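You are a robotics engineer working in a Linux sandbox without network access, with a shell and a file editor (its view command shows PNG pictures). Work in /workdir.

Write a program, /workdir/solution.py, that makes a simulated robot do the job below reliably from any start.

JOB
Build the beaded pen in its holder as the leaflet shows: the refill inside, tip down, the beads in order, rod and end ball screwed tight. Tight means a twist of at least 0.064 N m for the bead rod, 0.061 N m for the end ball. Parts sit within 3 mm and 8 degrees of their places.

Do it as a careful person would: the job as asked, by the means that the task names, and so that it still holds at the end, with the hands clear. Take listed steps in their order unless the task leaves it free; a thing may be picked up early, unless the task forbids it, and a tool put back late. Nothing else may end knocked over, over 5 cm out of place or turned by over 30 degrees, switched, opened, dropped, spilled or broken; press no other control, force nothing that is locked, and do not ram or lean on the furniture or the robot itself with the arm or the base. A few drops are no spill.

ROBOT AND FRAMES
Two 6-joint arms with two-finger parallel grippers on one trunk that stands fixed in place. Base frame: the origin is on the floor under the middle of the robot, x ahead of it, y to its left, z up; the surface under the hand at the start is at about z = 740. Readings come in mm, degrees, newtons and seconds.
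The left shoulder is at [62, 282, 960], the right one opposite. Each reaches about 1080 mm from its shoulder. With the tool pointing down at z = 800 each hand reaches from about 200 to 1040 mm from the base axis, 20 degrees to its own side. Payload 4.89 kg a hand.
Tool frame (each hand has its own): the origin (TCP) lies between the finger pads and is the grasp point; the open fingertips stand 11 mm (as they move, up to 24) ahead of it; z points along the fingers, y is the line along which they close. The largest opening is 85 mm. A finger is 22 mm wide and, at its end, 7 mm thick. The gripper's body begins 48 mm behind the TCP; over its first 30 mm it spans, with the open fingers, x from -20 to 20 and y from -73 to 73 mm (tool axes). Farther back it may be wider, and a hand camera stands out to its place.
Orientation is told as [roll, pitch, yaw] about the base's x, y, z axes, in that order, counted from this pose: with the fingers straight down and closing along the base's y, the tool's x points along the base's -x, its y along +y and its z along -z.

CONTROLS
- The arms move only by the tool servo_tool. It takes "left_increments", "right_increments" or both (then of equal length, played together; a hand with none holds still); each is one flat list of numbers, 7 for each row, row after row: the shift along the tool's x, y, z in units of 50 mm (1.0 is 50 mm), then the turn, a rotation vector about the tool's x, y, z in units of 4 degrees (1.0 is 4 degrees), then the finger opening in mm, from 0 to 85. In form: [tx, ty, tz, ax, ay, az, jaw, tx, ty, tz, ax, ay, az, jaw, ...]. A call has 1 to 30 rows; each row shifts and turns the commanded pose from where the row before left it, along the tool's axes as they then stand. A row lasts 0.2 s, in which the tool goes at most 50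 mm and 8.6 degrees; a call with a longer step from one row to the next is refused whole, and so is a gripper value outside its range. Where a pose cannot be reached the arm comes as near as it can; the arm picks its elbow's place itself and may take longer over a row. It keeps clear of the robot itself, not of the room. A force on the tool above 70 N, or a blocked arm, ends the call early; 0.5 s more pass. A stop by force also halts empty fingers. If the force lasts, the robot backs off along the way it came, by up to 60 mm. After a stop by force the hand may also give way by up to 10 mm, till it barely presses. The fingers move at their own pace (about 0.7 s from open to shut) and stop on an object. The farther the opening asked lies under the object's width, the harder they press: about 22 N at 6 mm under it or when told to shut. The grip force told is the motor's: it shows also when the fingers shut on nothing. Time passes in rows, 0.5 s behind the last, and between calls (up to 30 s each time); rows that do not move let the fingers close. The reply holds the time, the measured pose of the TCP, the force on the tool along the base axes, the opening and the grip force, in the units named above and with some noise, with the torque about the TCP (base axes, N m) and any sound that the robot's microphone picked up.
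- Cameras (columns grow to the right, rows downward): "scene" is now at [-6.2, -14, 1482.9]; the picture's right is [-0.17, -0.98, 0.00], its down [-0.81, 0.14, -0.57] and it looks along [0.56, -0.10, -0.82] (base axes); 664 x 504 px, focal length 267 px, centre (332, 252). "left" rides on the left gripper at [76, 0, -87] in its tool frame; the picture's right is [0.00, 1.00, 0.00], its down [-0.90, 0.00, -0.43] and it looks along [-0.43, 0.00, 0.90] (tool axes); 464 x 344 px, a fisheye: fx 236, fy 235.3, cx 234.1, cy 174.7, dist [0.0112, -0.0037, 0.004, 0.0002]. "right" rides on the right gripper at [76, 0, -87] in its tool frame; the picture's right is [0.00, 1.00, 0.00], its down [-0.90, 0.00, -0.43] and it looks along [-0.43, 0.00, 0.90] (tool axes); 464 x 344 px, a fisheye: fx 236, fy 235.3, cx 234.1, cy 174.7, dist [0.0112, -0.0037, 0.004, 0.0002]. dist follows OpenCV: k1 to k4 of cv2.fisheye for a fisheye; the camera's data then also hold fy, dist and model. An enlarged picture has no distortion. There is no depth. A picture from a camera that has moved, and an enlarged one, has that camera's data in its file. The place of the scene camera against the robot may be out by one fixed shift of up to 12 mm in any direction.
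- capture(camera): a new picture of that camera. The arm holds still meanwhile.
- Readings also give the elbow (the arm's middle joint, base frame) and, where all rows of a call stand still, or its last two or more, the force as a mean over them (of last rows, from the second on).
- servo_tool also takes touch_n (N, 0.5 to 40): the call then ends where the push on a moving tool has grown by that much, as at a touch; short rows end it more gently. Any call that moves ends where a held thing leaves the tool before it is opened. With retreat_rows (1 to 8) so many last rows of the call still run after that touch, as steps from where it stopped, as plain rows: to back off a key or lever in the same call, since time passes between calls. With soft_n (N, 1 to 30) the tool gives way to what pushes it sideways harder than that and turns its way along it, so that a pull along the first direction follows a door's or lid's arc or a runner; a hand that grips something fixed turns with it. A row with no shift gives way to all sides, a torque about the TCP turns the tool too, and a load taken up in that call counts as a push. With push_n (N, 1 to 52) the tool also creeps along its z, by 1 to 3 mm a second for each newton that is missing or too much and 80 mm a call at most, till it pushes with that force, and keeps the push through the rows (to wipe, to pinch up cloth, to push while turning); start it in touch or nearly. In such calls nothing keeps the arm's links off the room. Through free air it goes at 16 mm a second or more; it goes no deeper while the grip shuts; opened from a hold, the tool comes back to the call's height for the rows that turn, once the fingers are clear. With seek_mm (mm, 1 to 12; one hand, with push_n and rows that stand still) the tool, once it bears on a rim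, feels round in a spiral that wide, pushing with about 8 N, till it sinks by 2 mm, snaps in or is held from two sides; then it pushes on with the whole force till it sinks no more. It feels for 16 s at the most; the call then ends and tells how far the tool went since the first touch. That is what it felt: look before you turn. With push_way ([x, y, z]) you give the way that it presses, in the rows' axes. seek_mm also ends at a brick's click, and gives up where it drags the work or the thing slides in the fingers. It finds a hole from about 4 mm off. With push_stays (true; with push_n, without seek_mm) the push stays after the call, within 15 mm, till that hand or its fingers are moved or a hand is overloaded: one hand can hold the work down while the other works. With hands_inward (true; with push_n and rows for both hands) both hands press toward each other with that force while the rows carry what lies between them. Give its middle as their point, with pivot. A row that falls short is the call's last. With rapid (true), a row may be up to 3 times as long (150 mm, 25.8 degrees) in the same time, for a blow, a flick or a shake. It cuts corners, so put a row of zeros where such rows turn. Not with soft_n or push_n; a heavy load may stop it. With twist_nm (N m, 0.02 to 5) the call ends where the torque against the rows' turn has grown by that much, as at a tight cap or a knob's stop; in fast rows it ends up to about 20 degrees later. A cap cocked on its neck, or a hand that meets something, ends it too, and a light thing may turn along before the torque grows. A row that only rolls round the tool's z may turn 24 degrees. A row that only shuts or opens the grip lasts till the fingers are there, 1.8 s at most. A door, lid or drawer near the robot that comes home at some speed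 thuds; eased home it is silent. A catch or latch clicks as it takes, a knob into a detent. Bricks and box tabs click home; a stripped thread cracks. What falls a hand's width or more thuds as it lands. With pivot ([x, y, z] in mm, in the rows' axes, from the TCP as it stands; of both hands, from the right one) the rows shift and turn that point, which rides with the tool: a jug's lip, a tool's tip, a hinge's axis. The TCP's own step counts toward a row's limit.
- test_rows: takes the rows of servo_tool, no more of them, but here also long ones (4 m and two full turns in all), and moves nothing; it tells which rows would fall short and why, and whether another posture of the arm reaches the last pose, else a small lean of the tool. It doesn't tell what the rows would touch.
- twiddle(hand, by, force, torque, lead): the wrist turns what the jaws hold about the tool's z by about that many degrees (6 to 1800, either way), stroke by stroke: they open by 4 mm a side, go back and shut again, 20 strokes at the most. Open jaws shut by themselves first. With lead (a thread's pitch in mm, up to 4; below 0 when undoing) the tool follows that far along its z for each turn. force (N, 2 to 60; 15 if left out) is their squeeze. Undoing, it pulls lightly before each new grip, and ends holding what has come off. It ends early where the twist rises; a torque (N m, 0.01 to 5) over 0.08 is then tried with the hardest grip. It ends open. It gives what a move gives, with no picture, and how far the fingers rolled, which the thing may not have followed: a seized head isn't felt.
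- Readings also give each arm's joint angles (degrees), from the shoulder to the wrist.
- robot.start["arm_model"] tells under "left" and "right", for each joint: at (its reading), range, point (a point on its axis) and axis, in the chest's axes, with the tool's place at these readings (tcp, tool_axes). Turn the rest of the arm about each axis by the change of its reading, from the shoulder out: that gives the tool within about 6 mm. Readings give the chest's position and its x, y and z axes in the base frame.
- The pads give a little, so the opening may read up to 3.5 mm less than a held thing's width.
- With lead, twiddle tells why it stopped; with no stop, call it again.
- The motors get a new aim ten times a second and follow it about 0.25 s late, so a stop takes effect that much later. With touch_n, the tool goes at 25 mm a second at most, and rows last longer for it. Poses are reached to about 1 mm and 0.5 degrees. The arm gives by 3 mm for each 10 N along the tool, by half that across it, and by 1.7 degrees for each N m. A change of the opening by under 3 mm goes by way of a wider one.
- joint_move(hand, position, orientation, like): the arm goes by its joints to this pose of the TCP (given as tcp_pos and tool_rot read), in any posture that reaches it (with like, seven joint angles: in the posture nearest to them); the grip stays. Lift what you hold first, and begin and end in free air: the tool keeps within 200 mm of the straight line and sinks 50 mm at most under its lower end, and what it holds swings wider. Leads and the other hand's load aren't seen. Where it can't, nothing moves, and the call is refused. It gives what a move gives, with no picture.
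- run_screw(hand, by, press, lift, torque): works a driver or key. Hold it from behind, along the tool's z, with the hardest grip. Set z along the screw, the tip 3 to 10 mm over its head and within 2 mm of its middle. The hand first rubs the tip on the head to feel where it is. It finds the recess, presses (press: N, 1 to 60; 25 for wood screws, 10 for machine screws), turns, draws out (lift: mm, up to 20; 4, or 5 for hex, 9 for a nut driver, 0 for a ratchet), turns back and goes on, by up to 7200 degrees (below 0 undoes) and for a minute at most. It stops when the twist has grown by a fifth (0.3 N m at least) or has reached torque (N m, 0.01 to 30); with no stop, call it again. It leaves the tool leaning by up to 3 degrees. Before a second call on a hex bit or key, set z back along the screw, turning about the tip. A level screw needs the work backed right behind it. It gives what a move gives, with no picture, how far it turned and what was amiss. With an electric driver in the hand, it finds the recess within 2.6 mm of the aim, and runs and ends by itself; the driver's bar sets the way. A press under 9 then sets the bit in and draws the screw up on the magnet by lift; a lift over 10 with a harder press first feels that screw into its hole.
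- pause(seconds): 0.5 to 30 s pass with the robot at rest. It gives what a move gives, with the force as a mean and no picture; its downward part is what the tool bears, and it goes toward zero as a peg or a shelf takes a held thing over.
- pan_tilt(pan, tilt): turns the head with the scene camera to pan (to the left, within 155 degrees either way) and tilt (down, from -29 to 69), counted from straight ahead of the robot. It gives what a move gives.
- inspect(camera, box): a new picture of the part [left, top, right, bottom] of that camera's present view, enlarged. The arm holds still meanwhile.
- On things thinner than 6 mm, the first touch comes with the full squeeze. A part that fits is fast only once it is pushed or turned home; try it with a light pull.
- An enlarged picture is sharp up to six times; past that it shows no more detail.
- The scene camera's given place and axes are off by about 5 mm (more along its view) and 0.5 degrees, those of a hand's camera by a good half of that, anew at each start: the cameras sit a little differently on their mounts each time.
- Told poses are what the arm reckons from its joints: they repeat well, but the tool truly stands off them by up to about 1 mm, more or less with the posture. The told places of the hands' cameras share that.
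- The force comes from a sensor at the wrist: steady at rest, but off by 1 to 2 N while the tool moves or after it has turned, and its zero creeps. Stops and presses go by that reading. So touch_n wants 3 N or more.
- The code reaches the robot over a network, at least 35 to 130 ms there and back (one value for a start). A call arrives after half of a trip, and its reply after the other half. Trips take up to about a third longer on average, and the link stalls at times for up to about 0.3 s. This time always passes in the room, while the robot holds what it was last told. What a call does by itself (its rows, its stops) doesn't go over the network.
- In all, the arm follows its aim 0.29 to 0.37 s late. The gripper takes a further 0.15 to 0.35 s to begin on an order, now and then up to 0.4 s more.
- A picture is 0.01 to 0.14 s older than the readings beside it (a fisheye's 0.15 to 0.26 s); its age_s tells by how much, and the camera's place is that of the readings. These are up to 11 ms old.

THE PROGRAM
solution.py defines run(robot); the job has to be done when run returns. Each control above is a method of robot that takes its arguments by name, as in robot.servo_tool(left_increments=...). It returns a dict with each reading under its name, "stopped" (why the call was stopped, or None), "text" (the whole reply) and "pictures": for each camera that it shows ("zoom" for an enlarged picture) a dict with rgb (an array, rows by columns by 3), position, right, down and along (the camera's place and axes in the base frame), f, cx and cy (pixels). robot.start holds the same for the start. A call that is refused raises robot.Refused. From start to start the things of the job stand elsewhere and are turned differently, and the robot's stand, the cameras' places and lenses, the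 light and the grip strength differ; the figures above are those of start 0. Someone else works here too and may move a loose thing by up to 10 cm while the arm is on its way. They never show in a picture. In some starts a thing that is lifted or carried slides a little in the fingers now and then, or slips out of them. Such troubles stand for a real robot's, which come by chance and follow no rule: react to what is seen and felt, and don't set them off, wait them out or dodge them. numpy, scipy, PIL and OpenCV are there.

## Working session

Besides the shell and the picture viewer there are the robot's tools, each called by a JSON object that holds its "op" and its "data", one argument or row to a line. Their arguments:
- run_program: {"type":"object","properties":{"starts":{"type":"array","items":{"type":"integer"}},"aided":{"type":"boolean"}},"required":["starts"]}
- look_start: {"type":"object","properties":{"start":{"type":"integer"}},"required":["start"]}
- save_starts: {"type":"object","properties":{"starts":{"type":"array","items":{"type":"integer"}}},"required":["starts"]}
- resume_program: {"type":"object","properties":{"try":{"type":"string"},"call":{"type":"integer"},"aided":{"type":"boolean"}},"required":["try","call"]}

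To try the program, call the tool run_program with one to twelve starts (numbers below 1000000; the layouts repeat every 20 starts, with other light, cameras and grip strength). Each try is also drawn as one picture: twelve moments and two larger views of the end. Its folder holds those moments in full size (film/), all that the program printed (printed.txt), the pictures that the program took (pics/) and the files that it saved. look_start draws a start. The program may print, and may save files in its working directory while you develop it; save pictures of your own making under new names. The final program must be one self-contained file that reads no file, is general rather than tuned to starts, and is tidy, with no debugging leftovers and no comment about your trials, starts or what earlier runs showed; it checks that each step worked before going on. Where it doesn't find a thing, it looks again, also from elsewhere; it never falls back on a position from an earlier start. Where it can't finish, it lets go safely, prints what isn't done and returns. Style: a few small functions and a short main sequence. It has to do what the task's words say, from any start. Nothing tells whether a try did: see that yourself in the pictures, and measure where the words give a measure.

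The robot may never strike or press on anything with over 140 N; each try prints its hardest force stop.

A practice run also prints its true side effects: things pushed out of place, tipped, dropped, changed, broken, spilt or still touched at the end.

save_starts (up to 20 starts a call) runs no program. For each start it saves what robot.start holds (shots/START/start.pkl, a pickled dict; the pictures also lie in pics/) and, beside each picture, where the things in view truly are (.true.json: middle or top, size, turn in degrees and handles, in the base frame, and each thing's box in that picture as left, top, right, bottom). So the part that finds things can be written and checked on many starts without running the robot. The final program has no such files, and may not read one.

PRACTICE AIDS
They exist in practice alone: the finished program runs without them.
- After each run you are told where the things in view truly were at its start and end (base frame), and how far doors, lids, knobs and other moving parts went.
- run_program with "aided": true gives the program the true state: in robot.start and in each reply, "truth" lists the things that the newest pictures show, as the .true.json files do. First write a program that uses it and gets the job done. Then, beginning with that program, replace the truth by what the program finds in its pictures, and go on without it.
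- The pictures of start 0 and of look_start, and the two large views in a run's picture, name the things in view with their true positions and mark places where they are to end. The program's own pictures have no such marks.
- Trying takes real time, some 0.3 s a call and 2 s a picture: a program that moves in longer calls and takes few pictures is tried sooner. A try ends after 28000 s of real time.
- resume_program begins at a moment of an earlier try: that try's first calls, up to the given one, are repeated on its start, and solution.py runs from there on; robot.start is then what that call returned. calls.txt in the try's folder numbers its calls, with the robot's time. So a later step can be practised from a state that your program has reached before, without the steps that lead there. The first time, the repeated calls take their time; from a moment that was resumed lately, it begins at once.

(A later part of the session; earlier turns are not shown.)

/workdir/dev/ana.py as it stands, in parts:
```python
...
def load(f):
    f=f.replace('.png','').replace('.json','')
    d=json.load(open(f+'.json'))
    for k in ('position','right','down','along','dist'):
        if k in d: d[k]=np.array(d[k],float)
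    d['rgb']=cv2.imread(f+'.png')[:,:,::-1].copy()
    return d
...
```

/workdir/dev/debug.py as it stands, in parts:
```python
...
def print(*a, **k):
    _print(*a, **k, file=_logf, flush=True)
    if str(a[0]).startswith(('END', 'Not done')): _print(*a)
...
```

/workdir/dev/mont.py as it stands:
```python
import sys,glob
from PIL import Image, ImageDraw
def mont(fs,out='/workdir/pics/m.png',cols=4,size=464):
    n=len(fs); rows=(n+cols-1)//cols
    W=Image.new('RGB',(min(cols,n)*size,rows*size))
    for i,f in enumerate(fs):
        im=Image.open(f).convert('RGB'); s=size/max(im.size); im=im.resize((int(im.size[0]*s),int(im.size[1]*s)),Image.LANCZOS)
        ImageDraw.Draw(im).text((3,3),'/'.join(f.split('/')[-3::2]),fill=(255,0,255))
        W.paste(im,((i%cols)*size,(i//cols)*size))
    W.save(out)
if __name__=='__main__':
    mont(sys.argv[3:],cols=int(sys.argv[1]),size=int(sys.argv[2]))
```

{"op": "run_program", "data": {
  "starts": [0,1,3,5,7,8,11,13,15,18]
}}

```text
start 0: the program ran to its end; ended at 652 s after 455 calls; force stops 0; side effects: none; picture: runs/027_start0/film.png
truly, at the start (base frame, mm): pen barrel middle [405.0, 130.0, 785.0], turned -55.0 degrees; ink refill middle [432.0, 93.0, 785.0], turned -55.0 degrees; pink bead middle [567.0, -33.0, 747.0], turned 28.0 degrees; gold spacer middle [557.0, -190.0, 757.0], turned -26.0 degrees; dotted bead middle [579.0, 131.0, 748.0], turned 146.0 degrees; gold spacer middle [664.0, -185.0, 757.0], turned -26.0 degrees; yellow bead middle [742.0, -17.0, 747.0], turned -17.0 degrees; bead rod middle [458.0, 54.0, 790.0], turned -55.0 degrees; end ball middle [600.0, -210.0, 760.0], turned -26.0 degrees; purple bead middle [642.0, -230.0, 761.0], turned -26.0 degrees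; green bead middle [579.0, -145.0, 761.0], turned -26.0 degrees; beaded pen leaflet middle [794.0, 142.0, 873.0], turned -48.0 degrees; bead board middle [621.0, -165.0, 749.0], turned -26.0 degrees; green tape middle [823.0, -372.0, 749.0], turned -155.0 degrees; pen parts rack middle [431.0, 93.0, 758.0], turned -55.0 degrees; eraser middle [876.0, -319.0, 748.0], turned -37.0 degrees
truly, at the end (base frame, mm): pen barrel middle [600.0, 7.0, 787.0], turned -165.0 degrees; ink refill middle [476.0, 77.0, 748.0], turned -76.0 degrees; pink bead middle [567.0, -33.0, 747.0], turned 28.0 degrees; gold spacer middle [557.0, -190.0, 757.0], turned -26.0 degrees; dotted bead middle [579.0, 131.0, 748.0], turned 146.0 degrees; gold spacer middle [664.0, -185.0, 757.0], turned -26.0 degrees; yellow bead middle [742.0, -17.0, 747.0], turned -17.0 degrees; bead rod middle [458.0, 54.0, 790.0], turned -55.0 degrees; end ball middle [600.0, -210.0, 760.0], turned -26.0 degrees; green bead middle [579.0, -145.0, 761.0], turned -26.0 degrees; beaded pen leaflet middle [794.0, 142.0, 873.0], turned -48.0 degrees; bead board middle [621.0, -165.0, 749.0], turned -26.0 degrees; purple bead middle [642.0, -230.0, 761.0], turned -26.0 degrees; pen parts rack middle [431.0, 93.0, 758.0], turned -55.0 degrees
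Not done (skipped): refill
Not done: refill, bead rod - the refill could not be put in its place
END built 1 troubles 12 calls 455 time 652.2 real 829 cpu 114

start 1: the program ran to its end; ended at 859 s after 492 calls; force stops 0; side effects: none; picture: runs/027_start1/film.png
truly, at the start (base frame, mm): pen barrel middle [451.0, 155.0, 785.0], turned -55.0 degrees; ink refill middle [478.0, 119.0, 785.0], turned -55.0 degrees; pink bead middle [568.0, -159.0, 747.0], turned 4.0 degrees; gold spacer middle [634.0, -169.0, 757.0], turned -60.0 degrees; dotted bead middle [480.0, -114.0, 748.0], turned -173.0 degrees; gold spacer middle [724.0, -225.0, 757.0], turned -60.0 degrees; yellow bead middle [519.0, 16.0, 747.0], turned -29.0 degrees; bead rod middle [503.0, 80.0, 790.0], turned -55.0 degrees; end ball middle [657.0, -209.0, 760.0], turned -60.0 degrees; pen parts rack middle [477.0, 118.0, 758.0], turned -55.0 degrees; beaded pen leaflet middle [742.0, 138.0, 873.0], turned -53.0 degrees; purple bead middle [681.0, -250.0, 761.0], turned -60.0 degrees; green tape middle [823.0, -372.0, 749.0], turned -155.0 degrees; eraser middle [876.0, -319.0, 748.0], turned -37.0 degrees; bead board middle [700.0, -184.0, 749.0], turned -60.0 degrees; club box left front ear middle [881.0, -442.0, 741.0], turned to -0.0 degrees (shut 90.0, open 0.0)
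truly, at the end (base frame, mm): pen barrel middle [600.0, 6.0, 787.0], turned -49.0 degrees; pink bead middle [601.0, 7.0, 853.0], turned -43.0 degrees; gold spacer middle [601.0, 6.0, 863.0], turned 22.0 degrees; dotted bead middle [601.0, 6.0, 874.0], turned 171.0 degrees; gold spacer middle [601.0, 6.0, 885.0], turned -160.0 degrees; yellow bead middle [600.0, 6.0, 895.0], turned -40.0 degrees; bead rod middle [600.0, 6.0, 864.0], turned -12.0 degrees; end ball middle [601.0, 6.0, 908.0], turned -75.0 degrees; beaded pen leaflet middle [742.0, 138.0, 873.0], turned -53.0 degrees; pen parts rack middle [477.0, 118.0, 758.0], turned -55.0 degrees; green bead middle [677.0, -143.0, 761.0], turned -60.0 degrees; bead board middle [700.0, -184.0, 749.0], turned -60.0 degrees; purple bead middle [680.0, -250.0, 761.0], turned -60.0 degrees
truly, parts that move: club box left front ear turns from 90 (shut) to 0 (open) degrees: -0 at the start, -0 to -0 on the way, -0 at the end; club box left side turns from 90 (shut) to 0 (open) degrees: 0 at the start, 0 to 0 on the way, 0 at the end
END built 9 troubles 7 calls 492 time 858.7 real 1077 cpu 81

start 3: the program ran to its end; ended at 1883 s after 927 calls; force stops 0; side effects: pen bead drum on the floor; picture: runs/027_start3/film.png
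truly, at the start (base frame, mm): pen barrel middle [413.0, 25.0, 785.0], turned -41.0 degrees; ink refill middle [449.0, -4.0, 785.0], turned -41.0 degrees; pink bead middle [800.0, -131.0, 747.0], turned -124.0 degrees; gold spacer middle [610.0, -29.0, 757.0], turned -62.0 degrees; dotted bead middle [832.0, -100.0, 748.0], turned 105.0 degrees; gold spacer middle [698.0, -89.0, 757.0], turned -62.0 degrees; yellow bead middle [561.0, 123.0, 747.0], turned -140.0 degrees; bead rod middle [483.0, -35.0, 790.0], turned -41.0 degrees; end ball middle [632.0, -70.0, 760.0], turned -62.0 degrees; purple bead middle [653.0, -112.0, 761.0], turned -62.0 degrees; beaded pen leaflet middle [748.0, 241.0, 873.0], turned -32.0 degrees; bead board middle [676.0, -47.0, 749.0], turned -62.0 degrees; green bead middle [654.0, -6.0, 761.0], turned -62.0 degrees; green tape middle [823.0, -301.0, 749.0], turned -155.0 degrees; eraser middle [876.0, -248.0, 748.0], turned -37.0 degrees; pen parts rack middle [447.0, -4.0, 758.0], turned -41.0 degrees
truly, at the end (base frame, mm): pen barrel middle [600.0, 77.0, 787.0], turned -49.0 degrees; ink refill middle [600.0, 78.0, 800.0], turned -64.0 degrees; pink bead middle [601.0, 78.0, 853.0], turned 130.0 degrees; gold spacer middle [581.0, 47.0, 743.0], turned 148.0 degrees; dotted bead middle [348.0, 417.0, 10.0], turned -54.0 degrees; gold spacer middle [601.0, 77.0, 863.0], turned -57.0 degrees; yellow bead middle [601.0, 77.0, 873.0], turned 61.0 degrees; bead rod middle [601.0, 77.0, 864.0], turned -10.0 degrees; end ball middle [601.0, 77.0, 908.0], turned -44.0 degrees; beaded pen leaflet middle [748.0, 241.0, 873.0], turned -32.0 degrees; green bead middle [654.0, -6.0, 761.0], turned -63.0 degrees; bead board middle [676.0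, -47.0, 749.0], turned -62.0 degrees; purple bead middle [653.0, -112.0, 761.0], turned -63.0 degrees; pen parts rack middle [450.0, -6.0, 758.0], turned -40.0 degrees
truly, parts that move: club box left front ear turns from 90 (shut) to 0 (open) degrees: -0 at the start, -0 to -0 on the way, -0 at the end; club box left side turns from 90 (shut) to 0 (open) degrees: 0 at the start, 0 to 0 on the way, 0 at the end; club box left back ear turns from 90 (shut) to 0 (open) degrees: 0 at the start, 0 to 0 on the way, 0 at the end
Not done (skipped): dotted bead
Not done (skipped): second spacer
END built 9 troubles 20 calls 927 time 1882.6 real 2315 cpu 521

start 5: the program ran to its end; ended at 394 s after 257 calls; force stops 0; side effects: none; picture: runs/027_start5/film.png
truly, at the start (base frame, mm): pen barrel middle [444.0, 215.0, 785.0], turned -36.0 degrees; ink refill middle [481.0, 189.0, 785.0], turned -36.0 degrees; pink bead middle [503.0, 50.0, 747.0], turned -165.0 degrees; gold spacer middle [602.0, -51.0, 757.0], turned -51.0 degrees; dotted bead middle [586.0, 5.0, 748.0], turned -163.0 degrees; gold spacer middle [701.0, -92.0, 757.0], turned -51.0 degrees; yellow bead middle [583.0, 70.0, 747.0], turned -39.0 degrees; bead rod middle [518.0, 160.0, 790.0], turned -36.0 degrees; end ball middle [632.0, -88.0, 760.0], turned -51.0 degrees; pen parts rack middle [480.0, 188.0, 758.0], turned -36.0 degrees; beaded pen leaflet middle [754.0, 263.0, 873.0], turned -36.0 degrees; purple bead middle [662.0, -124.0, 761.0], turned -51.0 degrees; green bead middle [641.0, -20.0, 761.0], turned -51.0 degrees; bead board middle [671.0, -56.0, 749.0], turned -51.0 degrees; green tape middle [858.0, -266.0, 749.0], turned -155.0 degrees
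truly, at the end (base frame, mm): pen barrel middle [599.0, 51.0, 747.0], turned -99.0 degrees; ink refill middle [488.0, 183.0, 785.0], turned -39.0 degrees; pink bead middle [503.0, 50.0, 747.0], turned -165.0 degrees; gold spacer middle [602.0, -51.0, 757.0], turned -51.0 degrees; dotted bead middle [585.0, 4.0, 748.0], turned -162.0 degrees; gold spacer middle [701.0, -92.0, 757.0], turned -51.0 degrees; yellow bead middle [583.0, 70.0, 747.0], turned -39.0 degrees; bead rod middle [525.0, 156.0, 790.0], turned -36.0 degrees; end ball middle [632.0, -88.0, 760.0], turned -51.0 degrees; beaded pen leaflet middle [754.0, 263.0, 873.0], turned -36.0 degrees; green bead middle [641.0, -20.0, 761.0], turned -51.0 degrees; bead board middle [671.0, -56.0, 749.0], turned -51.0 degrees; purple bead middle [662.0, -124.0, 761.0], turned -51.0 degrees; pen parts rack middle [487.0, 184.0, 758.0], turned -36.0 degrees
Not done (skipped): barrel
Not done: barrel, refill, bead rod - the barrel could not be put in its place
END built 0 troubles 6 calls 257 time 394.3 real 548 cpu 74

start 7: the program ran to its end; ended at 1217 s after 773 calls; force stops 0; side effects: none; picture: runs/027_start7/film.png
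truly, at the start (base frame, mm): pen barrel middle [638.0, 203.0, 785.0], turned -68.0 degrees; ink refill middle [656.0, 161.0, 785.0], turned -68.0 degrees; pink bead middle [784.0, -89.0, 755.0], turned -100.0 degrees; gold spacer middle [717.0, -143.0, 757.0], turned -62.0 degrees; dotted bead middle [779.0, 47.0, 748.0], turned 171.0 degrees; yellow bead middle [795.0, -245.0, 747.0], turned 162.0 degrees; bead rod middle [673.0, 117.0, 790.0], turned -68.0 degrees; end ball middle [738.0, -185.0, 760.0], turned -62.0 degrees; pen parts rack middle [655.0, 161.0, 758.0], turned -68.0 degrees; purple bead middle [760.0, -226.0, 761.0], turned -62.0 degrees; beaded pen leaflet middle [872.0, 262.0, 873.0], turned -33.0 degrees; bead board middle [783.0, -161.0, 749.0], turned -62.0 degrees; green bead middle [761.0, -120.0, 761.0], turned -62.0 degrees; green tape middle [929.0, -337.0, 749.0], turned -155.0 degrees; club box left front ear middle [987.0, -407.0, 741.0], turned to -0.0 degrees (shut 90.0, open 0.0); eraser middle [982.0, -284.0, 748.0], turned -37.0 degrees
truly, at the end (base frame, mm): pen barrel middle [706.0, 42.0, 788.0], turned -105.0 degrees; ink refill middle [706.0, 41.0, 800.0], turned -80.0 degrees; pink bead middle [704.0, 42.0, 853.0], turned -45.0 degrees; gold spacer middle [704.0, 42.0, 885.0], turned 12.0 degrees; dotted bead middle [704.0, 41.0, 874.0], turned 104.0 degrees; gold spacer middle [704.0, 41.0, 863.0], turned -71.0 degrees; yellow bead middle [704.0, 41.0, 895.0], turned 164.0 degrees; bead rod middle [705.0, 41.0, 864.0], turned -26.0 degrees; end ball middle [1241.0, -159.0, 747.0], turned -112.0 degrees; pen parts rack middle [656.0, 160.0, 758.0], turned -68.0 degrees; beaded pen leaflet middle [872.0, 262.0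, 873.0], turned -33.0 degrees; green bead middle [761.0, -120.0, 761.0], turned -62.0 degrees; bead board middle [783.0, -161.0, 749.0], turned -62.0 degrees; purple bead middle [760.0, -226.0, 761.0], turned -62.0 degrees
truly, parts that move: club box left front ear turns from 90 (shut) to 0 (open) degrees: -0 at the start, -0 to -0 on the way, -0 at the end; club box left side turns from 90 (shut) to 0 (open) degrees: 0 at the start, 0 to 0 on the way, 0 at the end; club box left back ear turns from 90 (shut) to 0 (open) degrees: 0 at the start, 0 to 0 on the way, 0 at the end
Not done (skipped): end ball
Not done: end ball - the end ball could not be put in its place
END built 8 troubles 14 calls 773 time 1217.2 real 1395 cpu 143

start 8: the program ran to its end; ended at 377 s after 264 calls; force stops 0; side effects: none; picture: runs/027_start8/film.png
truly, at the start (base frame, mm): pen barrel middle [345.0, 3.0, 785.0], turned -9.0 degrees; ink refill middle [390.0, -3.0, 785.0], turned -9.0 degrees; pink bead middle [520.0, -216.0, 747.0], turned -97.0 degrees; gold spacer middle [618.0, -187.0, 757.0], turned -48.0 degrees; dotted bead middle [491.0, -122.0, 748.0], turned 135.0 degrees; gold spacer middle [718.0, -223.0, 757.0], turned -48.0 degrees; yellow bead middle [633.0, -265.0, 747.0], turned 111.0 degrees; bead rod middle [436.0, -11.0, 790.0], turned -9.0 degrees; end ball middle [649.0, -222.0, 760.0], turned -48.0 degrees; beaded pen leaflet middle [731.0, 55.0, 873.0], turned -48.0 degrees; green bead middle [655.0, -154.0, 761.0], turned -48.0 degrees; purple bead middle [681.0, -257.0, 761.0], turned -48.0 degrees; bead board middle [686.0, -188.0, 749.0], turned -48.0 degrees; green tape middle [823.0, -443.0, 749.0], turned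 -155.0 degrees; pen parts rack middle [390.0, -4.0, 758.0], turned -9.0 degrees; eraser middle [876.0, -390.0, 748.0], turned -37.0 degrees
truly, at the end (base frame, mm): pen barrel middle [506.0, -132.0, 746.0], turned -52.0 degrees; ink refill middle [391.0, -3.0, 785.0], turned -9.0 degrees; pink bead middle [520.0, -216.0, 747.0], turned -97.0 degrees; gold spacer middle [618.0, -187.0, 757.0], turned -48.0 degrees; dotted bead middle [490.0, -120.0, 748.0], turned 135.0 degrees; gold spacer middle [718.0, -223.0, 757.0], turned -48.0 degrees; yellow bead middle [633.0, -265.0, 747.0], turned 111.0 degrees; bead rod middle [436.0, -11.0, 790.0], turned -9.0 degrees; end ball middle [649.0, -222.0, 760.0], turned -48.0 degrees; beaded pen leaflet middle [731.0, 55.0, 873.0], turned -48.0 degrees; green bead middle [655.0, -154.0, 761.0], turned -48.0 degrees; pen parts rack middle [390.0, -4.0, 758.0], turned -9.0 degrees; bead board middle [686.0, -188.0, 749.0], turned -48.0 degrees; purple bead middle [681.0, -257.0, 761.0], turned -48.0 degrees
truly, parts that move: club box left front ear turns from 90 (shut) to 0 (open) degrees: -0 at the start, -0 to -0 on the way, -0 at the end
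Not done (skipped): barrel
Not done: barrel, refill, bead rod - the barrel could not be put in its place
END built 0 troubles 7 calls 264 time 376.8 real 543 cpu 83

start 11: the program ran to its end; ended at 428 s after 299 calls; force stops 0; side effects: none; picture: runs/027_start11/film.png
truly, at the start (base frame, mm): pen barrel middle [393.0, 169.0, 785.0], turned -75.0 degrees; ink refill middle [406.0, 125.0, 785.0], turned -75.0 degrees; pink bead middle [332.0, -149.0, 747.0], turned -124.0 degrees; gold spacer middle [433.0, 5.0, 757.0], turned -86.0 degrees; dotted bead middle [544.0, 98.0, 748.0], turned -165.0 degrees; gold spacer middle [489.0, -86.0, 757.0], turned -86.0 degrees; yellow bead middle [329.0, -25.0, 747.0], turned 30.0 degrees; bead rod middle [417.0, 80.0, 790.0], turned -75.0 degrees; end ball middle [436.0, -42.0, 760.0], turned -86.0 degrees; beaded pen leaflet middle [757.0, 137.0, 873.0], turned -91.0 degrees; pen parts rack middle [405.0, 125.0, 758.0], turned -75.0 degrees; blue ribbon spool middle [809.0, -235.0, 754.0], turned 90.0 degrees; purple bead middle [439.0, -89.0, 761.0], turned -86.0 degrees; green bead middle [483.0, 8.0, 761.0], turned -86.0 degrees; bead board middle [486.0, -39.0, 749.0], turned -86.0 degrees; notepad middle [519.0, -345.0, 748.0], turned -94.0 degrees
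truly, at the end (base frame, mm): pen barrel middle [519.0, 220.0, 747.0], turned 0.0 degrees; ink refill middle [406.0, 125.0, 785.0], turned -75.0 degrees; pink bead middle [332.0, -149.0, 747.0], turned -124.0 degrees; gold spacer middle [433.0, 5.0, 757.0], turned -86.0 degrees; dotted bead middle [544.0, 98.0, 748.0], turned -165.0 degrees; gold spacer middle [489.0, -86.0, 757.0], turned -86.0 degrees; yellow bead middle [329.0, -25.0, 747.0], turned 30.0 degrees; bead rod middle [417.0, 80.0, 790.0], turned -75.0 degrees; end ball middle [436.0, -42.0, 760.0], turned -86.0 degrees; pen parts rack middle [405.0, 125.0, 758.0], turned -75.0 degrees; green bead middle [483.0, 8.0, 761.0], turned -86.0 degrees; beaded pen leaflet middle [757.0, 137.0, 873.0], turned -91.0 degrees; bead board middle [486.0, -39.0, 749.0], turned -86.0 degrees; purple bead middle [439.0, -89.0, 761.0], turned -86.0 degrees
Not done (skipped): barrel
Not done: barrel, refill, bead rod - the barrel could not be put in its place
END built 0 troubles 8 calls 299 time 428.0 real 553 cpu 80

start 13: the program ran to its end; ended at 955 s after 676 calls; force stops 0; side effects: none; picture: runs/027_start13/film.png
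truly, at the start (base frame, mm): pen barrel middle [444.0, -39.0, 785.0], turned -61.0 degrees; ink refill middle [467.0, -79.0, 785.0], turned -61.0 degrees; pink bead middle [348.0, -449.0, 747.0], turned 90.0 degrees; gold spacer middle [398.0, -433.0, 757.0], turned -81.0 degrees; dotted bead middle [560.0, -355.0, 748.0], turned 141.0 degrees; gold spacer middle [463.0, -517.0, 757.0], turned -81.0 degrees; yellow bead middle [343.0, -370.0, 747.0], turned -16.0 degrees; bead rod middle [489.0, -120.0, 790.0], turned -61.0 degrees; end ball middle [406.0, -479.0, 760.0], turned -81.0 degrees; purple bead middle [413.0, -525.0, 761.0], turned -81.0 degrees; green tape middle [369.0, -695.0, 749.0], turned 160.0 degrees; eraser middle [444.0, -695.0, 748.0], turned -82.0 degrees; notepad middle [519.0, -695.0, 748.0], turned -94.0 degrees; bead board middle [455.0, -471.0, 749.0], turned -81.0 degrees; green bead middle [447.0, -425.0, 761.0], turned -81.0 degrees; club box left side middle [443.0, -786.0, 741.0], turned to 0.0 degrees (shut 90.0, open 0.0)
truly, at the end (base frame, mm): pen barrel middle [479.0, -270.0, 787.0], turned -93.0 degrees; pink bead middle [480.0, -270.0, 853.0], turned 19.0 degrees; gold spacer middle [480.0, -269.0, 863.0], turned -82.0 degrees; dotted bead middle [479.0, -270.0, 874.0], turned 143.0 degrees; gold spacer middle [480.0, -270.0, 885.0], turned -34.0 degrees; yellow bead middle [480.0, -270.0, 895.0], turned -5.0 degrees; bead rod middle [480.0, -270.0, 864.0], turned -23.0 degrees; end ball middle [361.0, -289.0, 746.0], turned 66.0 degrees; pen parts rack middle [466.0, -79.0, 758.0], turned -61.0 degrees; green bead middle [447.0, -424.0, 761.0], turned -123.0 degrees; bead board middle [455.0, -471.0, 749.0], turned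 -81.0 degrees; beaded pen leaflet middle [771.0, -252.0, 873.0], turned -81.0 degrees; purple bead middle [413.0, -525.0, 761.0], turned -81.0 degrees
truly, parts that move: club box left side turns from 90 (shut) to 0 (open) degrees: 0 at the start, 0 to 0 on the way, 0 at the end; club box left front ear turns from 90 (shut) to 0 (open) degrees: -0 at the start, -0 to -0 on the way, -0 at the end; club box left back ear turns from 90 (shut) to 0 (open) degrees: 0 at the start, 0 to 0 on the way, 0 at the end
Not done (skipped): end ball
Not done: end ball - the end ball could not be put in its place
END built 8 troubles 12 calls 676 time 955.2 real 1096 cpu 86

start 15: the program ran to its end; ended at 1025 s after 652 calls; force stops 0; side effects: none; picture: runs/027_start15/film.png
truly, at the start (base frame, mm): pen barrel middle [421.0, 217.0, 785.0], turned -32.0 degrees; ink refill middle [461.0, 194.0, 785.0], turned -32.0 degrees; pink bead middle [674.0, -12.0, 747.0], turned -105.0 degrees; gold spacer middle [620.0, -131.0, 757.0], turned -31.0 degrees; dotted bead middle [496.0, -117.0, 748.0], turned -97.0 degrees; gold spacer middle [726.0, -136.0, 757.0], turned -31.0 degrees; yellow bead middle [810.0, -39.0, 748.0], turned -49.0 degrees; bead rod middle [499.0, 168.0, 790.0], turned -32.0 degrees; end ball middle [660.0, -155.0, 760.0], turned -31.0 degrees; beaded pen leaflet middle [687.0, 225.0, 873.0], turned -49.0 degrees; pen parts rack middle [459.0, 193.0, 758.0], turned -32.0 degrees; purple bead middle [701.0, -179.0, 761.0], turned -31.0 degrees; green bead middle [645.0, -88.0, 761.0], turned -31.0 degrees; bead board middle [686.0, -112.0, 749.0], turned -31.0 degrees; green tape middle [788.0, -337.0, 749.0], turned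 -155.0 degrees
truly, at the end (base frame, mm): pen barrel middle [565.0, 42.0, 787.0], turned -48.0 degrees; ink refill middle [564.0, 42.0, 800.0], turned -41.0 degrees; pink bead middle [565.0, 42.0, 853.0], turned -141.0 degrees; gold spacer middle [565.0, 42.0, 885.0], turned -173.0 degrees; dotted bead middle [564.0, 42.0, 874.0], turned -90.0 degrees; gold spacer middle [564.0, 42.0, 863.0], turned -32.0 degrees; yellow bead middle [565.0, 42.0, 895.0], turned -151.0 degrees; bead rod middle [565.0, 42.0, 864.0], turned 11.0 degrees; end ball middle [475.0, -37.0, 746.0], turned 40.0 degrees; beaded pen leaflet middle [687.0, 225.0, 873.0], turned -49.0 degrees; pen parts rack middle [459.0, 193.0, 758.0], turned -32.0 degrees; green bead middle [645.0, -89.0, 761.0], turned -31.0 degrees; bead board middle [686.0, -113.0, 749.0], turned -31.0 degrees; purple bead middle [701.0, -180.0, 761.0], turned -31.0 degrees
truly, parts that move: club box left front ear turns from 90 (shut) to 0 (open) degrees: -0 at the start, -0 to -0 on the way, -0 at the end; club box left side turns from 90 (shut) to 0 (open) degrees: 0 at the start, 0 to 0 on the way, 0 at the end; club box left back ear turns from 90 (shut) to 0 (open) degrees: 0 at the start, 0 to 0 on the way, 0 at the end; club box left lid wing turns from 90 (shut) to 0 (open) degrees: 0 at the start, 0 to 0 on the way, 0 at the end
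Not done (skipped): end ball
Not done: end ball - the end ball could not be put in its place
END built 8 troubles 12 calls 652 time 1024.8 real 1191 cpu 106

start 18: the program ran to its end; ended at 463 s after 310 calls; force stops 1, the hardest at 70 N; side effects: none; picture: runs/027_start18/film.png
truly, at the start (base frame, mm): pen barrel middle [461.0, 113.0, 785.0], turned -59.0 degrees; ink refill middle [486.0, 75.0, 785.0], turned -59.0 degrees; pink bead middle [670.0, -18.0, 747.0], turned 9.0 degrees; gold spacer middle [619.0, -179.0, 757.0], turned -62.0 degrees; dotted bead middle [482.0, -132.0, 748.0], turned 78.0 degrees; yellow bead middle [496.0, -58.0, 747.0], turned 23.0 degrees; bead rod middle [509.0, 35.0, 790.0], turned -59.0 degrees; beaded pen leaflet middle [724.0, 204.0, 873.0], turned -34.0 degrees; purple bead middle [663.0, -262.0, 761.0], turned -62.0 degrees; pen parts rack middle [485.0, 75.0, 758.0], turned -59.0 degrees; green bead middle [663.0, -155.0, 761.0], turned -62.0 degrees; bead board middle [685.0, -197.0, 749.0], turned -62.0 degrees; green tape middle [788.0, -407.0, 749.0], turned -155.0 degrees; eraser middle [841.0, -354.0, 748.0], turned -37.0 degrees
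truly, at the end (base frame, mm): pen barrel middle [476.0, -114.0, 746.0], turned -38.0 degrees; ink refill middle [486.0, 74.0, 785.0], turned -57.0 degrees; pink bead middle [670.0, -18.0, 747.0], turned 9.0 degrees; gold spacer middle [619.0, -179.0, 757.0], turned -62.0 degrees; dotted bead middle [492.0, -140.0, 748.0], turned 76.0 degrees; gold spacer middle [707.0, -238.0, 757.0], turned -62.0 degrees; yellow bead middle [496.0, -58.0, 747.0], turned 23.0 degrees; bead rod middle [509.0, 35.0, 790.0], turned -59.0 degrees; end ball middle [641.0, -220.0, 760.0], turned -62.0 degrees; green bead middle [663.0, -155.0, 761.0], turned -62.0 degrees; bead board middle [685.0, -197.0, 749.0], turned -62.0 degrees; purple bead middle [663.0, -262.0, 761.0], turned -62.0 degrees; beaded pen leaflet middle [724.0, 204.0, 873.0], turned -34.0 degrees; pen parts rack middle [485.0, 75.0, 758.0], turned -59.0 degrees
truly, parts that move: club box left front ear turns from 90 (shut) to 0 (open) degrees: -0 at the start, -0 to -0 on the way, -0 at the end
Not done (skipped): barrel
Not done: barrel, refill, bead rod - the barrel could not be put in its place
END built 0 troubles 7 calls 310 time 462.8 real 621 cpu 93
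```

```bash
cd /workdir; for s in 5 8 11 18 0; do echo == $s; sed -n '/DROP/,$p' runs/027_start$s/log.txt | grep -E "DROP|TROUBLE|REACH|    ! |tool |put_down|RISE.*[0-9] lean|cannot" | grep -v "RISE.*inf" | cut -c1-165 | awk '/cannot/{c++; next} {if(c) print "   (cannot x" c ")"; c=0; print}' | head -16; done
```

```text
== 5
  DROP barrel at row 0 of 11 [444.53 215.81 921.69]
  TROUBLE in insert barrel [52]: dropped on purpose
   (cannot x1)
    tool [450.56 208.79 867.3 ] yaw 55 tilt 0 w 12.7 held [ 0.19  0.   19.16] [ 0.01 -0.16 -0.99] foot [-160.77  146.59   49.89]
    ! 86 TOUCH [] [634.83 112.29 858.58] F [-0.9, -0.3, -0.9] w 12.7
    tool [634.73 111.29 840.28] yaw 65 tilt 19 w 12.7 held [-6.88  1.35 18.63] [ 0.31 -0.1  -0.95] foot [-0.48 -1.62 21.44]
    ! 126 TOUCH [] [602.33  68.29 778.07] F [0.3, -0.3, 1.1] w 20.9
    REACH stopped in row 1 (right hand): the force on the tool changed by as much as was asked; the commanded pose now lies on the row's line, as far along as the to
  TROUBLE in pick barrel [126]: stopped in row 1 (right hand): the force on the tool changed by as much as was asked; the commanded pose now lies on the row's line, 
    ! 165 TOUCH [] [601.78  68.82 778.  ] F [-0.1, 0.0, 1.0] w 20.9
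    REACH stopped in row 1 (right hand): the force on the tool changed by as much as was asked; the commanded pose now lies on the row's line, as far along as the to
  TROUBLE in pick barrel [165]: stopped in row 1 (right hand): the force on the tool changed by as much as was asked; the commanded pose now lies on the row's line, 
    ! 206 TOUCH [] [601.13  68.09 777.94] F [-0.3, 0.3, 1.8] w 21.1
    REACH stopped in row 1 (right hand): the force on the tool changed by as much as was asked; the commanded pose now lies on the row's line, as far along as the to
  TROUBLE in pick barrel [206]: stopped in row 1 (right hand): the force on the tool changed by as much as was asked; the commanded pose now lies on the row's line, 
    ! 247 TOUCH [] [602.33  71.93 777.77] F [-0.4, -0.4, 1.3] w 20.9
== 8
  DROP barrel at row 5 of 12 [486.81 -35.15 926.11]
    ! 51 None ['heard: thud'] [600.46 -65.95 888.17] F [0.1, 1.1, 0.0] w 19.2
  TROUBLE in insert barrel [52]: dropped on purpose
  TROUBLE in pick barrel [86]: there is no room to grip it
    tool [537.2  -17.87 811.87] yaw 181 tilt 0 w 14.8 held [-0.16  0.   19.96] [1.   0.   0.02] foot [-108.16   75.21   52.44]
   (cannot x3)
[129] put_down barrel
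    ! 133 TOUCH [] [ 482.7  -144.67  779.97] F [-0.3, -0.2, -0.6] w 13.2
    ! 173 TOUCH [] [ 514.76 -125.6   779.7 ] F [0.2, 0.2, 0.7] w 21.1
    REACH stopped in row 1 (right hand): the force on the tool changed by as much as was asked; the commanded pose now lies on the row's line, as far along as the to
  TROUBLE in pick barrel [173]: stopped in row 1 (right hand): the force on the tool changed by as much as was asked; the commanded pose now lies on the row's line, 
    ! 214 TOUCH [] [ 514.86 -125.54  779.84] F [-0.2, 0.1, 1.4] w 21.6
    REACH stopped in row 1 (right hand): the force on the tool changed by as much as was asked; the commanded pose now lies on the row's line, as far along as the to
  TROUBLE in pick barrel [214]: stopped in row 1 (right hand): the force on the tool changed by as much as was asked; the commanded pose now lies on the row's line, 
    ! 254 TOUCH [] [ 489.79 -145.6   779.37] F [0.0, 0.2, 1.0] w 21.1
    REACH stopped in row 1 (right hand): the force on the tool changed by as much as was asked; the commanded pose now lies on the row's line, as far along as the to
== 11
  DROP barrel at row 6 of 8 [480.14  81.09 887.26]
  TROUBLE in insert barrel [52]: dropped on purpose
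    tool [595.4   18.65 810.77] yaw 0 tilt 0 w 14.7 held [-0.09  0.   18.73] [-0.97 -0.18  0.15] foot [ 23.97 -73.86  61.34]
  TROUBLE in insert barrel [93]: it must be gripped anew
[93] put_down barrel
    tool [539.8  217.67 810.23] yaw 180 tilt 0 w 14.7 held [-0.01  0.   20.03] [1. 0. 0.] foot [ 67.65 118.93  50.46]
   (cannot x2)
[141] put_down barrel
    tool [530.9 224.6 812.2] yaw 180 tilt 0 w 14.7 held [ 0.12  0.   20.65] [ 1. -0. -0.] foot [ 63.37 129.31  51.83]
   (cannot x2)
[190] put_down barrel
    ! 193 stopped in row 3 (right hand): the held thing left the tool; the commanded pose is now the measured one [] [529.7 224.7 866.2] F [0.4, 0.0, -0.5] w 0.0
    REACH stopped in row 3 (right hand): the held thing left the tool; the commanded pose is now the measured one goal [499.08 221.13 811.85] yaw 0 tool [529.7 224.7
  TROUBLE in put_down barrel [193]: stopped in row 3 (right hand): the held thing left the tool; the commanded pose is now the measured one
    tool [471.99 184.29 810.57] yaw 178 tilt 0 w 14.7 held [ 0.29  0.   20.26] [1.   0.   0.01] foot [ -6.58 124.91  51.24]
   (cannot x2)
== 18
  DROP barrel at row 2 of 9 [496.83  65.58 930.04]
  TROUBLE in insert barrel [52]: dropped on purpose
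    tool [478.22  50.7  845.84] yaw 104 tilt 0 w 14.8 held [-6.66  0.   20.2 ] [1.   0.   0.02] foot [-63.82 166.04  87.44]
    ! 113 stopped in row 11 (right hand): the arm was blocked (forearm on something outside); the commanded pose is now the measured one [] [559.72 -48.7  891.14] F 
    REACH stopped in row 11 (right hand): the arm was blocked (forearm on something outside); the commanded pose is now the measured one goal [560.51 -48.61 875.99] 
  TROUBLE in insert barrel [113]: stopped in row 11 (right hand): the arm was blocked (forearm on something outside); the commanded pose is now the measured one
[113] put_down barrel
    ! 118 TOUCH [] [ 466.72 -140.    780.54] F [0.4, 0.1, 0.0] w 14.8
    ! 158 TOUCH [] [ 464.42 -130.56  779.77] F [-0.1, -0.7, 0.8] w 20.8
    REACH stopped in row 1 (right hand): the force on the tool changed by as much as was asked; the commanded pose now lies on the row's line, as far along as the to
  TROUBLE in pick barrel [158]: stopped in row 1 (right hand): the force on the tool changed by as much as was asked; the commanded pose now lies on the row's line, 
    tool [ 482.78 -103.42  810.17] yaw -126 tilt 0 w 14.8 held [-0.18  0.   20.63] [1. 0. 0.] foot [-146.42  -88.24   50.59]
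    ! 204 stopped in row 18 (right hand): the arm was blocked; the commanded pose is now the measured one [] [559.68 -48.52 893.47] F [-3.2, 1.3, -2.3] w 14.8
    REACH stopped in row 18 (right hand): the arm was blocked; the commanded pose is now the measured one goal [560.92 -49.05 869.81] yaw -104 tool [559.68 -48.52 89
  TROUBLE in insert barrel [204]: stopped in row 18 (right hand): the arm was blocked; the commanded pose is now the measured one
[204] put_down barrel
== 0
  DROP barrel at row 6 of 11 [551.38  37.14 926.03]
    ! 51 None ['heard: thud'] [599.54   5.76 887.5 ] F [0.5, 0.3, -0.2] w 19.1
  TROUBLE in insert barrel [52]: dropped on purpose
  TROUBLE in pick barrel [86]: there is no room to grip it
  TROUBLE in pick barrel [121]: there is no room to grip it
  TROUBLE in pick barrel [155]: there is no room to grip it
    tool [530.69 -10.79 810.53] yaw 138 tilt 0 w 14.9 held [ 0.03  0.   18.43] [1.   0.   0.02] foot [-104.78   51.1    53.12]
   (cannot x1)
[195] put_down barrel
    tool [466.8  -86.38 811.67] yaw 42 tilt 0 w 14.9 held [ 0.38  0.   20.12] [ 1.    0.   -0.01] foot [-99.52 -28.32  51.2 ]
    ! 246 TOUCH [] [614.    -7.35 838.09] F [-0.2, -0.8, -0.8] w 14.9
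    tool [613.9   -7.55 823.69] yaw -46 tilt 89 w 14.9 held [ 0.6  -0.04 19.7 ] [ 1.   -0.   -0.01] foot [-0.29  0.57 23.89]
    RISE barrel 1.03 lean 0.3 
    tool [432.36  92.78 874.5 ] yaw 44 tilt 0 w 5.6 held [-0.32  0.   17.21] [-0.02 -0.02 -1.  ] foot [-142.24  126.76   51.61]
  DROP refill at row 0 of 10 [432.72  92.56 926.17]
  TROUBLE in insert refill [271]: dropped on purpose
```

```bash
cd /workdir; grep -E "REACH.*blocked" runs/027_start18/log.txt | cut -c150-420; grep -h cannot runs/027_start11/log.txt runs/027_start8/log.txt | head -6; python - <<'EOF'
import pickle,numpy as np
s=pickle.load(open('shots/18/start.pkl','rb'))
m=s['arm_model']['right']
print(m if not isinstance(m,dict) else '\n'.join(f'{k}: {v}' for k,v in m.items()).replace('}, ','}\n'))
EOF
ls runs/027_start18/film; sed -n '110,116p' runs/027_start18/calls.txt | cut -c1-200
```

```text
 -48.61 875.99] yaw -106 tool [559.72 -48.7  891.14] yaw -106 [0.6, 58.2, 0.0, 112.0, 255.8, 16.2, 174.6]
559.68 -48.52 893.47] yaw -104 [0.4, 58.5, 0.0, 110.8, 256.0, 14.5, 175.9]
    cannot row 23, 24, 25, 27, 28 (row 23: joint 3 at its end (1 is at the shoulder); short by 4.0 mm and 5.0 de
  TROUBLE in insert barrel [141]: the hand cannot get there
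    cannot row 23, 24, 25, 27, 28 (row 23: joint 3 at its end (1 is at the shoulder); short by 4.0 mm and 5.0 de
  TROUBLE in insert barrel [190]: the hand cannot get there
    cannot row 23, 24, 25, 27 (row 23: joint 3 at its end (1 is at the shoulder); short by 2.0 mm and 5.0 degree
  TROUBLE in insert barrel [236]: the hand cannot get there
at: [-7.09, -3.27, 0.0, 108.48, 105.24, 89.97, -7.07]
range: [[-170.0, 170.0], [-95.0, 112.0], [0.0, 0.0], [2.0, 164.0], [-66.0, 273.0], [-170.0, 170.0], [-175.0, 175.0]]
point: [[60.0, -420.0, 0.0], [77.0, -283.1, 0.0], [77.0, -283.1, 0.0], [36.8, -410.1, 424.3], [412.2, -456.8, 321.5], [427.8, -330.7, 321.5], [527.1, -343.0, 221.5]]
axis: [[0.0, 0.0, 1.0], [0.1234, 0.9924, 0.0], [0.0, 0.0, 0.0], [0.1234, 0.9924, 0.0], [-0.1234, -0.9924, 0.0], [-0.9924, 0.1234, -0.0006], [0.0006, 0.0004, -1.0]]
slides: [False, False, False, False, False, False, False]
tcp: [527.2, -343.0, 79.5]
tool_axes: [[-1.0, 0.0003, -0.0006], [0.0003, 1.0, 0.0004], [0.0006, 0.0004, -1.0]]
00_0s.png
01_23s.png
02_42s.png
03_67s.png
04_95s.png
05_128s.png
06_153s.png
07_199s.png
08_254s.png
09_317s.png
10_376s.png
11_463s.png
110 153.3 s test_rows
111 154.2 s servo_tool
112 160.8 s servo_tool
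113 163.9 s servo_tool
114 164.1 s test_rows
115 164.9 s servo_tool
116 171.8 s servo_tool
```

```bash
cd /workdir; sed -n '/DROP/,/RISE.*inf.*\n/p' runs/027_start5/log.txt | sed -n '1,40p' | grep -v "m=0.[0-4]" | cut -c1-140; ls runs/027_start5/fit0[4-6]*measure_held* runs/027_start5/fit0[4-6]*pick*
```

```text
  DROP barrel at row 0 of 11 [444.53 215.81 921.69]
  TROUBLE in insert barrel [52]: dropped on purpose
[54] on_pen barrel
    RISE barrel inf lean 0.0 
[60] find barrel
[60] survey barrel
    cannot row 17, 18 (row 17: joint 3 at its end (1 is at the shoulder); short by 16.0 mm and 7.0 degrees; no c
    survey 41 wood [ 0.11 -0.32  5.33]
    fit43 fit_standing m=0.63 at [448.34 209.62 795.05] tilt 9.0 d [-1.13  0.15 -0.91] [5.9 6.8 5.2]
    fit44 fit_standing m=0.56 at [449.46 208.09 794.63] tilt 5.8 d [-0.01 -1.38 -1.33] [ 2.2  5.4 -9.9]
    tint barrel True 0.09 [-0.48  0.12] [-0.58  0.16]
[74] pick barrel
    tool [450.56 208.79 867.3 ] yaw 55 tilt 0 w 12.7 held [ 0.19  0.   19.16] [ 0.01 -0.16 -0.99] foot [-160.77  146.59   49.89]
[80] insert barrel
    ! 86 TOUCH [] [634.83 112.29 858.58] F [-0.9, -0.3, -0.9] w 12.7
[86] rock barrel
    rocked [634.73 111.29 840.28] [0.3, -4.5, 1.7] 12.7
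    tool [634.73 111.29 840.28] yaw 65 tilt 19 w 12.7 held [-6.88  1.35 18.63] [ 0.31 -0.1  -0.95] foot [-0.48 -1.62 21.44]
[89] on_pen barrel
    RISE barrel inf lean 0.0 
[95] find barrel
[95] survey barrel
    survey 51 wood [ 0.11 -0.32  5.3 ]
    fit55 fit_fallen m=0.78 at [599.05  51.43 744.8 ] tilt 90.4 d [-1.19  2.9  -0.73] [ 1.1  0.7 19. ]
    fit56 fit_fallen m=0.80 at [598.88  51.51 744.73] tilt 90.3 d [-1.35  3.   -0.68] [1.1 0.8 2.9]
    fit57 fit_fallen m=0.79 at [598.85  51.48 744.71] tilt 90.3 d [-1.38  3.02 -0.71] [  0.9   1.  -16.6]
    fit58 fit_fallen m=0.62 at [600.61  60.12 745.01] tilt 89.3 d [-0.98  2.47 -1.51] [ 0.7  0.6 19. ]
    fit59 fit_fallen m=0.62 at [600.42  60.58 744.82] tilt 89.5 d [-1.21  2.69 -1.08] [  0.7   0.9 -16.5]
    fit60 fit_fallen m=0.63 at [600.46  60.52 744.84] tilt 89.5 d [-1.17  2.66 -1.14] [0.9 0.8 2.5]
    tint barrel True 0.08 [-1.13  0.37] [-0.73  0.33] [-1.16  0.37] [-0.64  0.31]
[120] pick barrel
    fit61 pick m=0.80 at [602.31  71.64 744.61] tilt 90.3 d [ 0.01 -0.38  0.  ] [-0.  0.  0.]
    ! 126 TOUCH [] [602.33  68.29 778.07] F [0.3, -0.3, 1.1] w 20.9
runs/027_start5/fit045a_pick.jpg
runs/027_start5/fit046a_measure_held.jpg
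runs/027_start5/fit047a_measure_held.jpg
runs/027_start5/fit048a_measure_held.jpg
runs/027_start5/fit049a_measure_held.jpg
runs/027_start5/fit061a_pick.jpg
```

```bash
cd /workdir; grep -E "fit4[5-9]|fit50" runs/027_start5/log.txt | cut -c1-120; python dev/mont.py 3 400 runs/027_start5/fit043a* runs/027_start5/fit043b* runs/027_start5/fit045a* runs/027_start5/fit046a* runs/027_start5/fit048a* runs/027_start5/fit049a*
```

```text
    fit45 pick m=0.47 at [450.13 208.92 803.94] tilt 9.0 d [0.67 0.17 0.  ] [ 0. -0. -0.]
    fit46 measure_held m=0.32 at [635.31 113.1  869.85] tilt 4.5 d [-0.07  0.84 -0.31] [ 3.3  3.3 -0.1]
    fit47 measure_held m=0.33 at [640.87 118.84 869.54] tilt 19.3 d [-8.06  1.08 -0.11] [  1.6 -19.3   1.1]
    fit48 measure_held m=0.33 at [640.13 118.16 868.75] tilt 15.2 d [-7.06  1.23  0.68] [  1.2 -15.3   0.4]
    fit49 measure_held m=0.43 at [639.71 118.49 870.2 ] tilt 17.5 d [-6.98  1.54 -0.84] [  3.2 -17.4   0.6]
    fit50 on_pen m=0.17 at [639.31 116.29 811.39] tilt 0.2 d [3.45 3.23 3.43] [-0.1  0.2 -0. ]
```

View /workdir/pics/m.png

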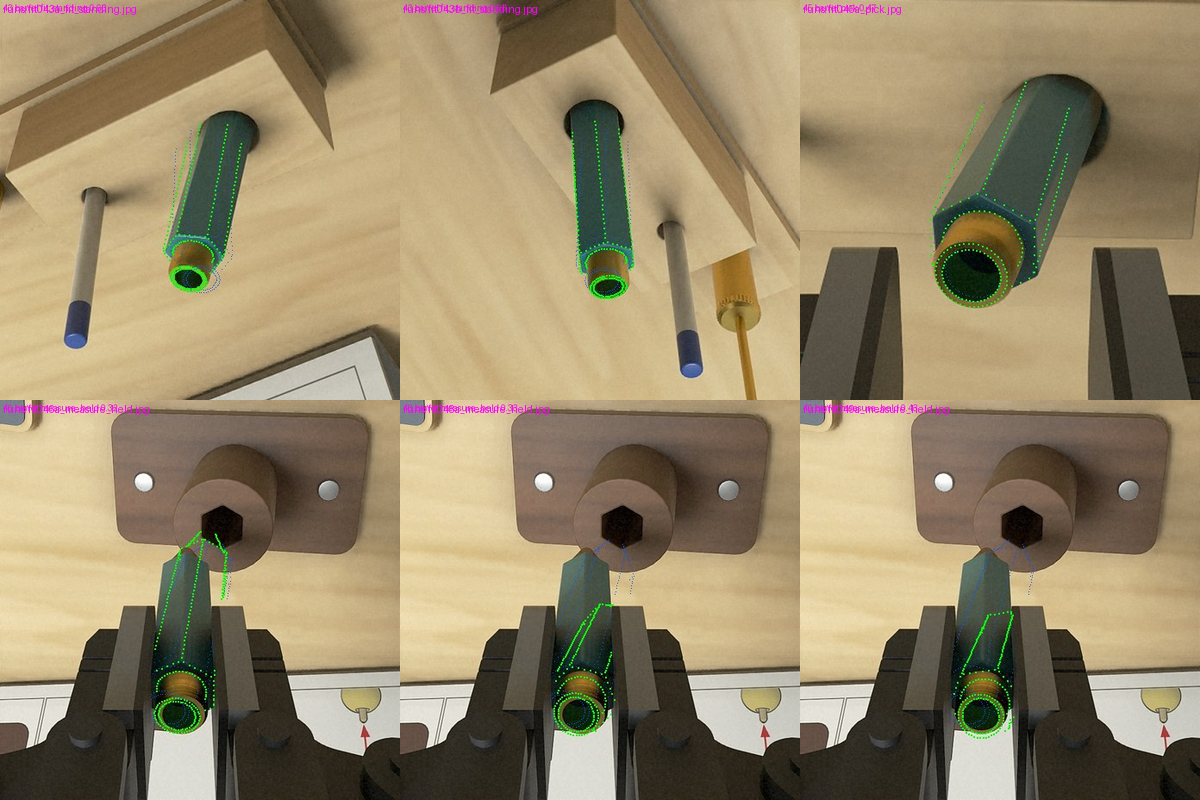

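```bash
cd /workdir; sed -n '/DROP refill/,$p' runs/027_start0/log.txt | grep -E "TROUBLE|fit_.*m=0.[5-9]|tint|REACH" | cut -c1-130 | head -14; for s in 7 13 15; do echo == $s; sed -n '/DROP end ball/,$p' runs/027_start$s/log.txt | grep -E "TROUBLE|fit_bead|bore|REACH|tool |put_down|measure_held|RISE.*[0-9] lean" | grep -v "RISE.*inf" | cut -c1-130 | head -20; done
```

```text
  TROUBLE in insert refill [271]: dropped on purpose
    fit105 fit_fallen m=0.70 at [476.33  75.89 748.48] tilt 98.0 d [ 0.88  0.72 -0.46] [ 0.5 -0.5  1.5]
    tint refill True 0.10 [-0.42  0.97] [-0.31  0.82] [-0.38  0.94] [-0.36  0.86]
    REACH stopped in row 3 (right hand): the held thing left the tool; the commanded pose is now the measured one goal [503.68  82
  TROUBLE in pick refill [313]: stopped in row 3 (right hand): the held thing left the tool; the commanded pose is now the measure
    fit110 fit_fallen m=0.66 at [475.34  76.73 748.44] tilt 97.7 d [ 0.28 -0.21  0.8 ] [-0.6  0.5 -0.8]
    tint refill True 0.12 [-0.42  0.96] [-0.36  0.86] [-0.46  0.98] [-0.39  0.94]
  TROUBLE in pick refill [347]: there is no room to grip it
    fit114 fit_fallen m=0.61 at [475.66  76.63 748.48] tilt 98.2 d [1.71 0.48 0.6 ] [ 0.8 -1.8 -0.1]
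    tint refill True 0.13 [-0.42  0.95] [-0.41  0.94] [-0.47  0.99] [-0.38  0.91]
  TROUBLE in pick refill [380]: there is no room to grip it
    fit118 fit_fallen m=0.66 at [475.42  76.68 748.79] tilt 98.5 d [1.35 0.24 0.38] [ 0.1 -0.4  2. ]
    tint refill True 0.10 [-0.41  0.96] [-0.32  0.85] [-0.38  0.93] [-0.41  0.91]
  TROUBLE in pick refill [413]: there is no room to grip it
== 7
  TROUBLE in insert end ball [507]: dropped on purpose
  TROUBLE in find end ball [559]: it is not to be seen
  TROUBLE in find end ball [610]: it is not to be seen
  TROUBLE in find end ball [661]: it is not to be seen
  TROUBLE in find end ball [712]: it is not to be seen
  TROUBLE in find end ball [764]: it is not to be seen
  TROUBLE in add end ball [772]: the end ball could not be put in its place
== 13
  TROUBLE in insert end ball [406]: dropped on purpose
    fit114 fit_bead m=0.81 at [ 481.42 -411.44  753.43] tilt 0.0 d [-1.23  0.76  3.1 ] [0. 0. 0.]
    bore [ 0.38  0.23 -0.9 ] 1.7
    fit115 fit_bead m=0.83 at [ 481.46 -411.4   753.36] tilt 154.3 d [ 0.04  0.04 -0.07] [-0.6  0.3 -0.3]
    tool [ 473.79 -411.5   798.63] yaw 1 tilt 0 w 13.0 held [-7.46  0.   19.94] [-0.38  0.22  0.9 ] foot [ -71.16 -124.45   44.51]
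  TROUBLE in insert end ball [451]: it must be gripped anew
[451] put_down end ball
  TROUBLE in find end ball [509]: it is not to be seen
  TROUBLE in find end ball [560]: it is not to be seen
  TROUBLE in find end ball [611]: it is not to be seen
    fit147 fit_bead m=0.77 at [ 359.64 -284.43  745.47] tilt 0.0 d [ 1.26  0.12 -4.86] [0. 0. 0.]
    bore [ 0.07 -0.03 -1.  ] 1.35
    fit148 fit_bead m=0.72 at [ 359.63 -284.41  745.45] tilt 176.4 d [-0.01  0.02 -0.01] [ 0.1  0.6 -0.3]
    tool [ 359.62 -284.35  790.9 ] yaw 13 tilt 0 w 13.0 held [ 0.47  0.   20.55] [-0.05 -0.05  1.  ] foot [-111.81   46.74   36.14
  TROUBLE in insert end ball [662]: it must be gripped anew
[662] put_down end ball
  TROUBLE in add end ball [675]: the end ball could not be put in its place
== 15
  TROUBLE in insert end ball [370]: dropped on purpose
  TROUBLE in find end ball [424]: it is not to be seen
    fit173 fit_bead m=0.48 at [563.97  40.2  896.82] tilt 0.0 d [ -0.51  -2.03 -11.9 ] [0. 0. 0.]
  TROUBLE in find end ball [475]: it is not to be seen
  TROUBLE in find end ball [526]: it is not to be seen
  TROUBLE in find end ball [578]: it is not to be seen
    fit198 fit_bead m=0.49 at [643.58 -86.98 760.2 ] tilt 0.0 d [-5.41  1.9   9.78] [0. 0. 0.]
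    fit200 fit_bead m=0.65 at [652.68 -21.86 744.7 ] tilt 0.0 d [ 3.69 -1.62 -5.72] [0. 0. 0.]
    bore [ 0.21 -0.31 -0.92] 0.28
    bore [ 0.33 -0.71 -0.63] 0.67
    fit201 fit_bead m=0.58 at [652.7  -21.87 744.82] tilt 126.9 d [ 0.02 -0.01  0.12] [-1.6 -1.   0.4]
    tool [646.9  -17.7  789.27] yaw 145 tilt 0 w 12.7 held [ 6.92  0.   19.22] [0.69 0.4  0.6 ] foot [ 67.39 -80.31  33.72]
  TROUBLE in insert end ball [638]: it must be gripped anew
[638] put_down end ball
  TROUBLE in add end ball [651]: the end ball could not be put in its place
```

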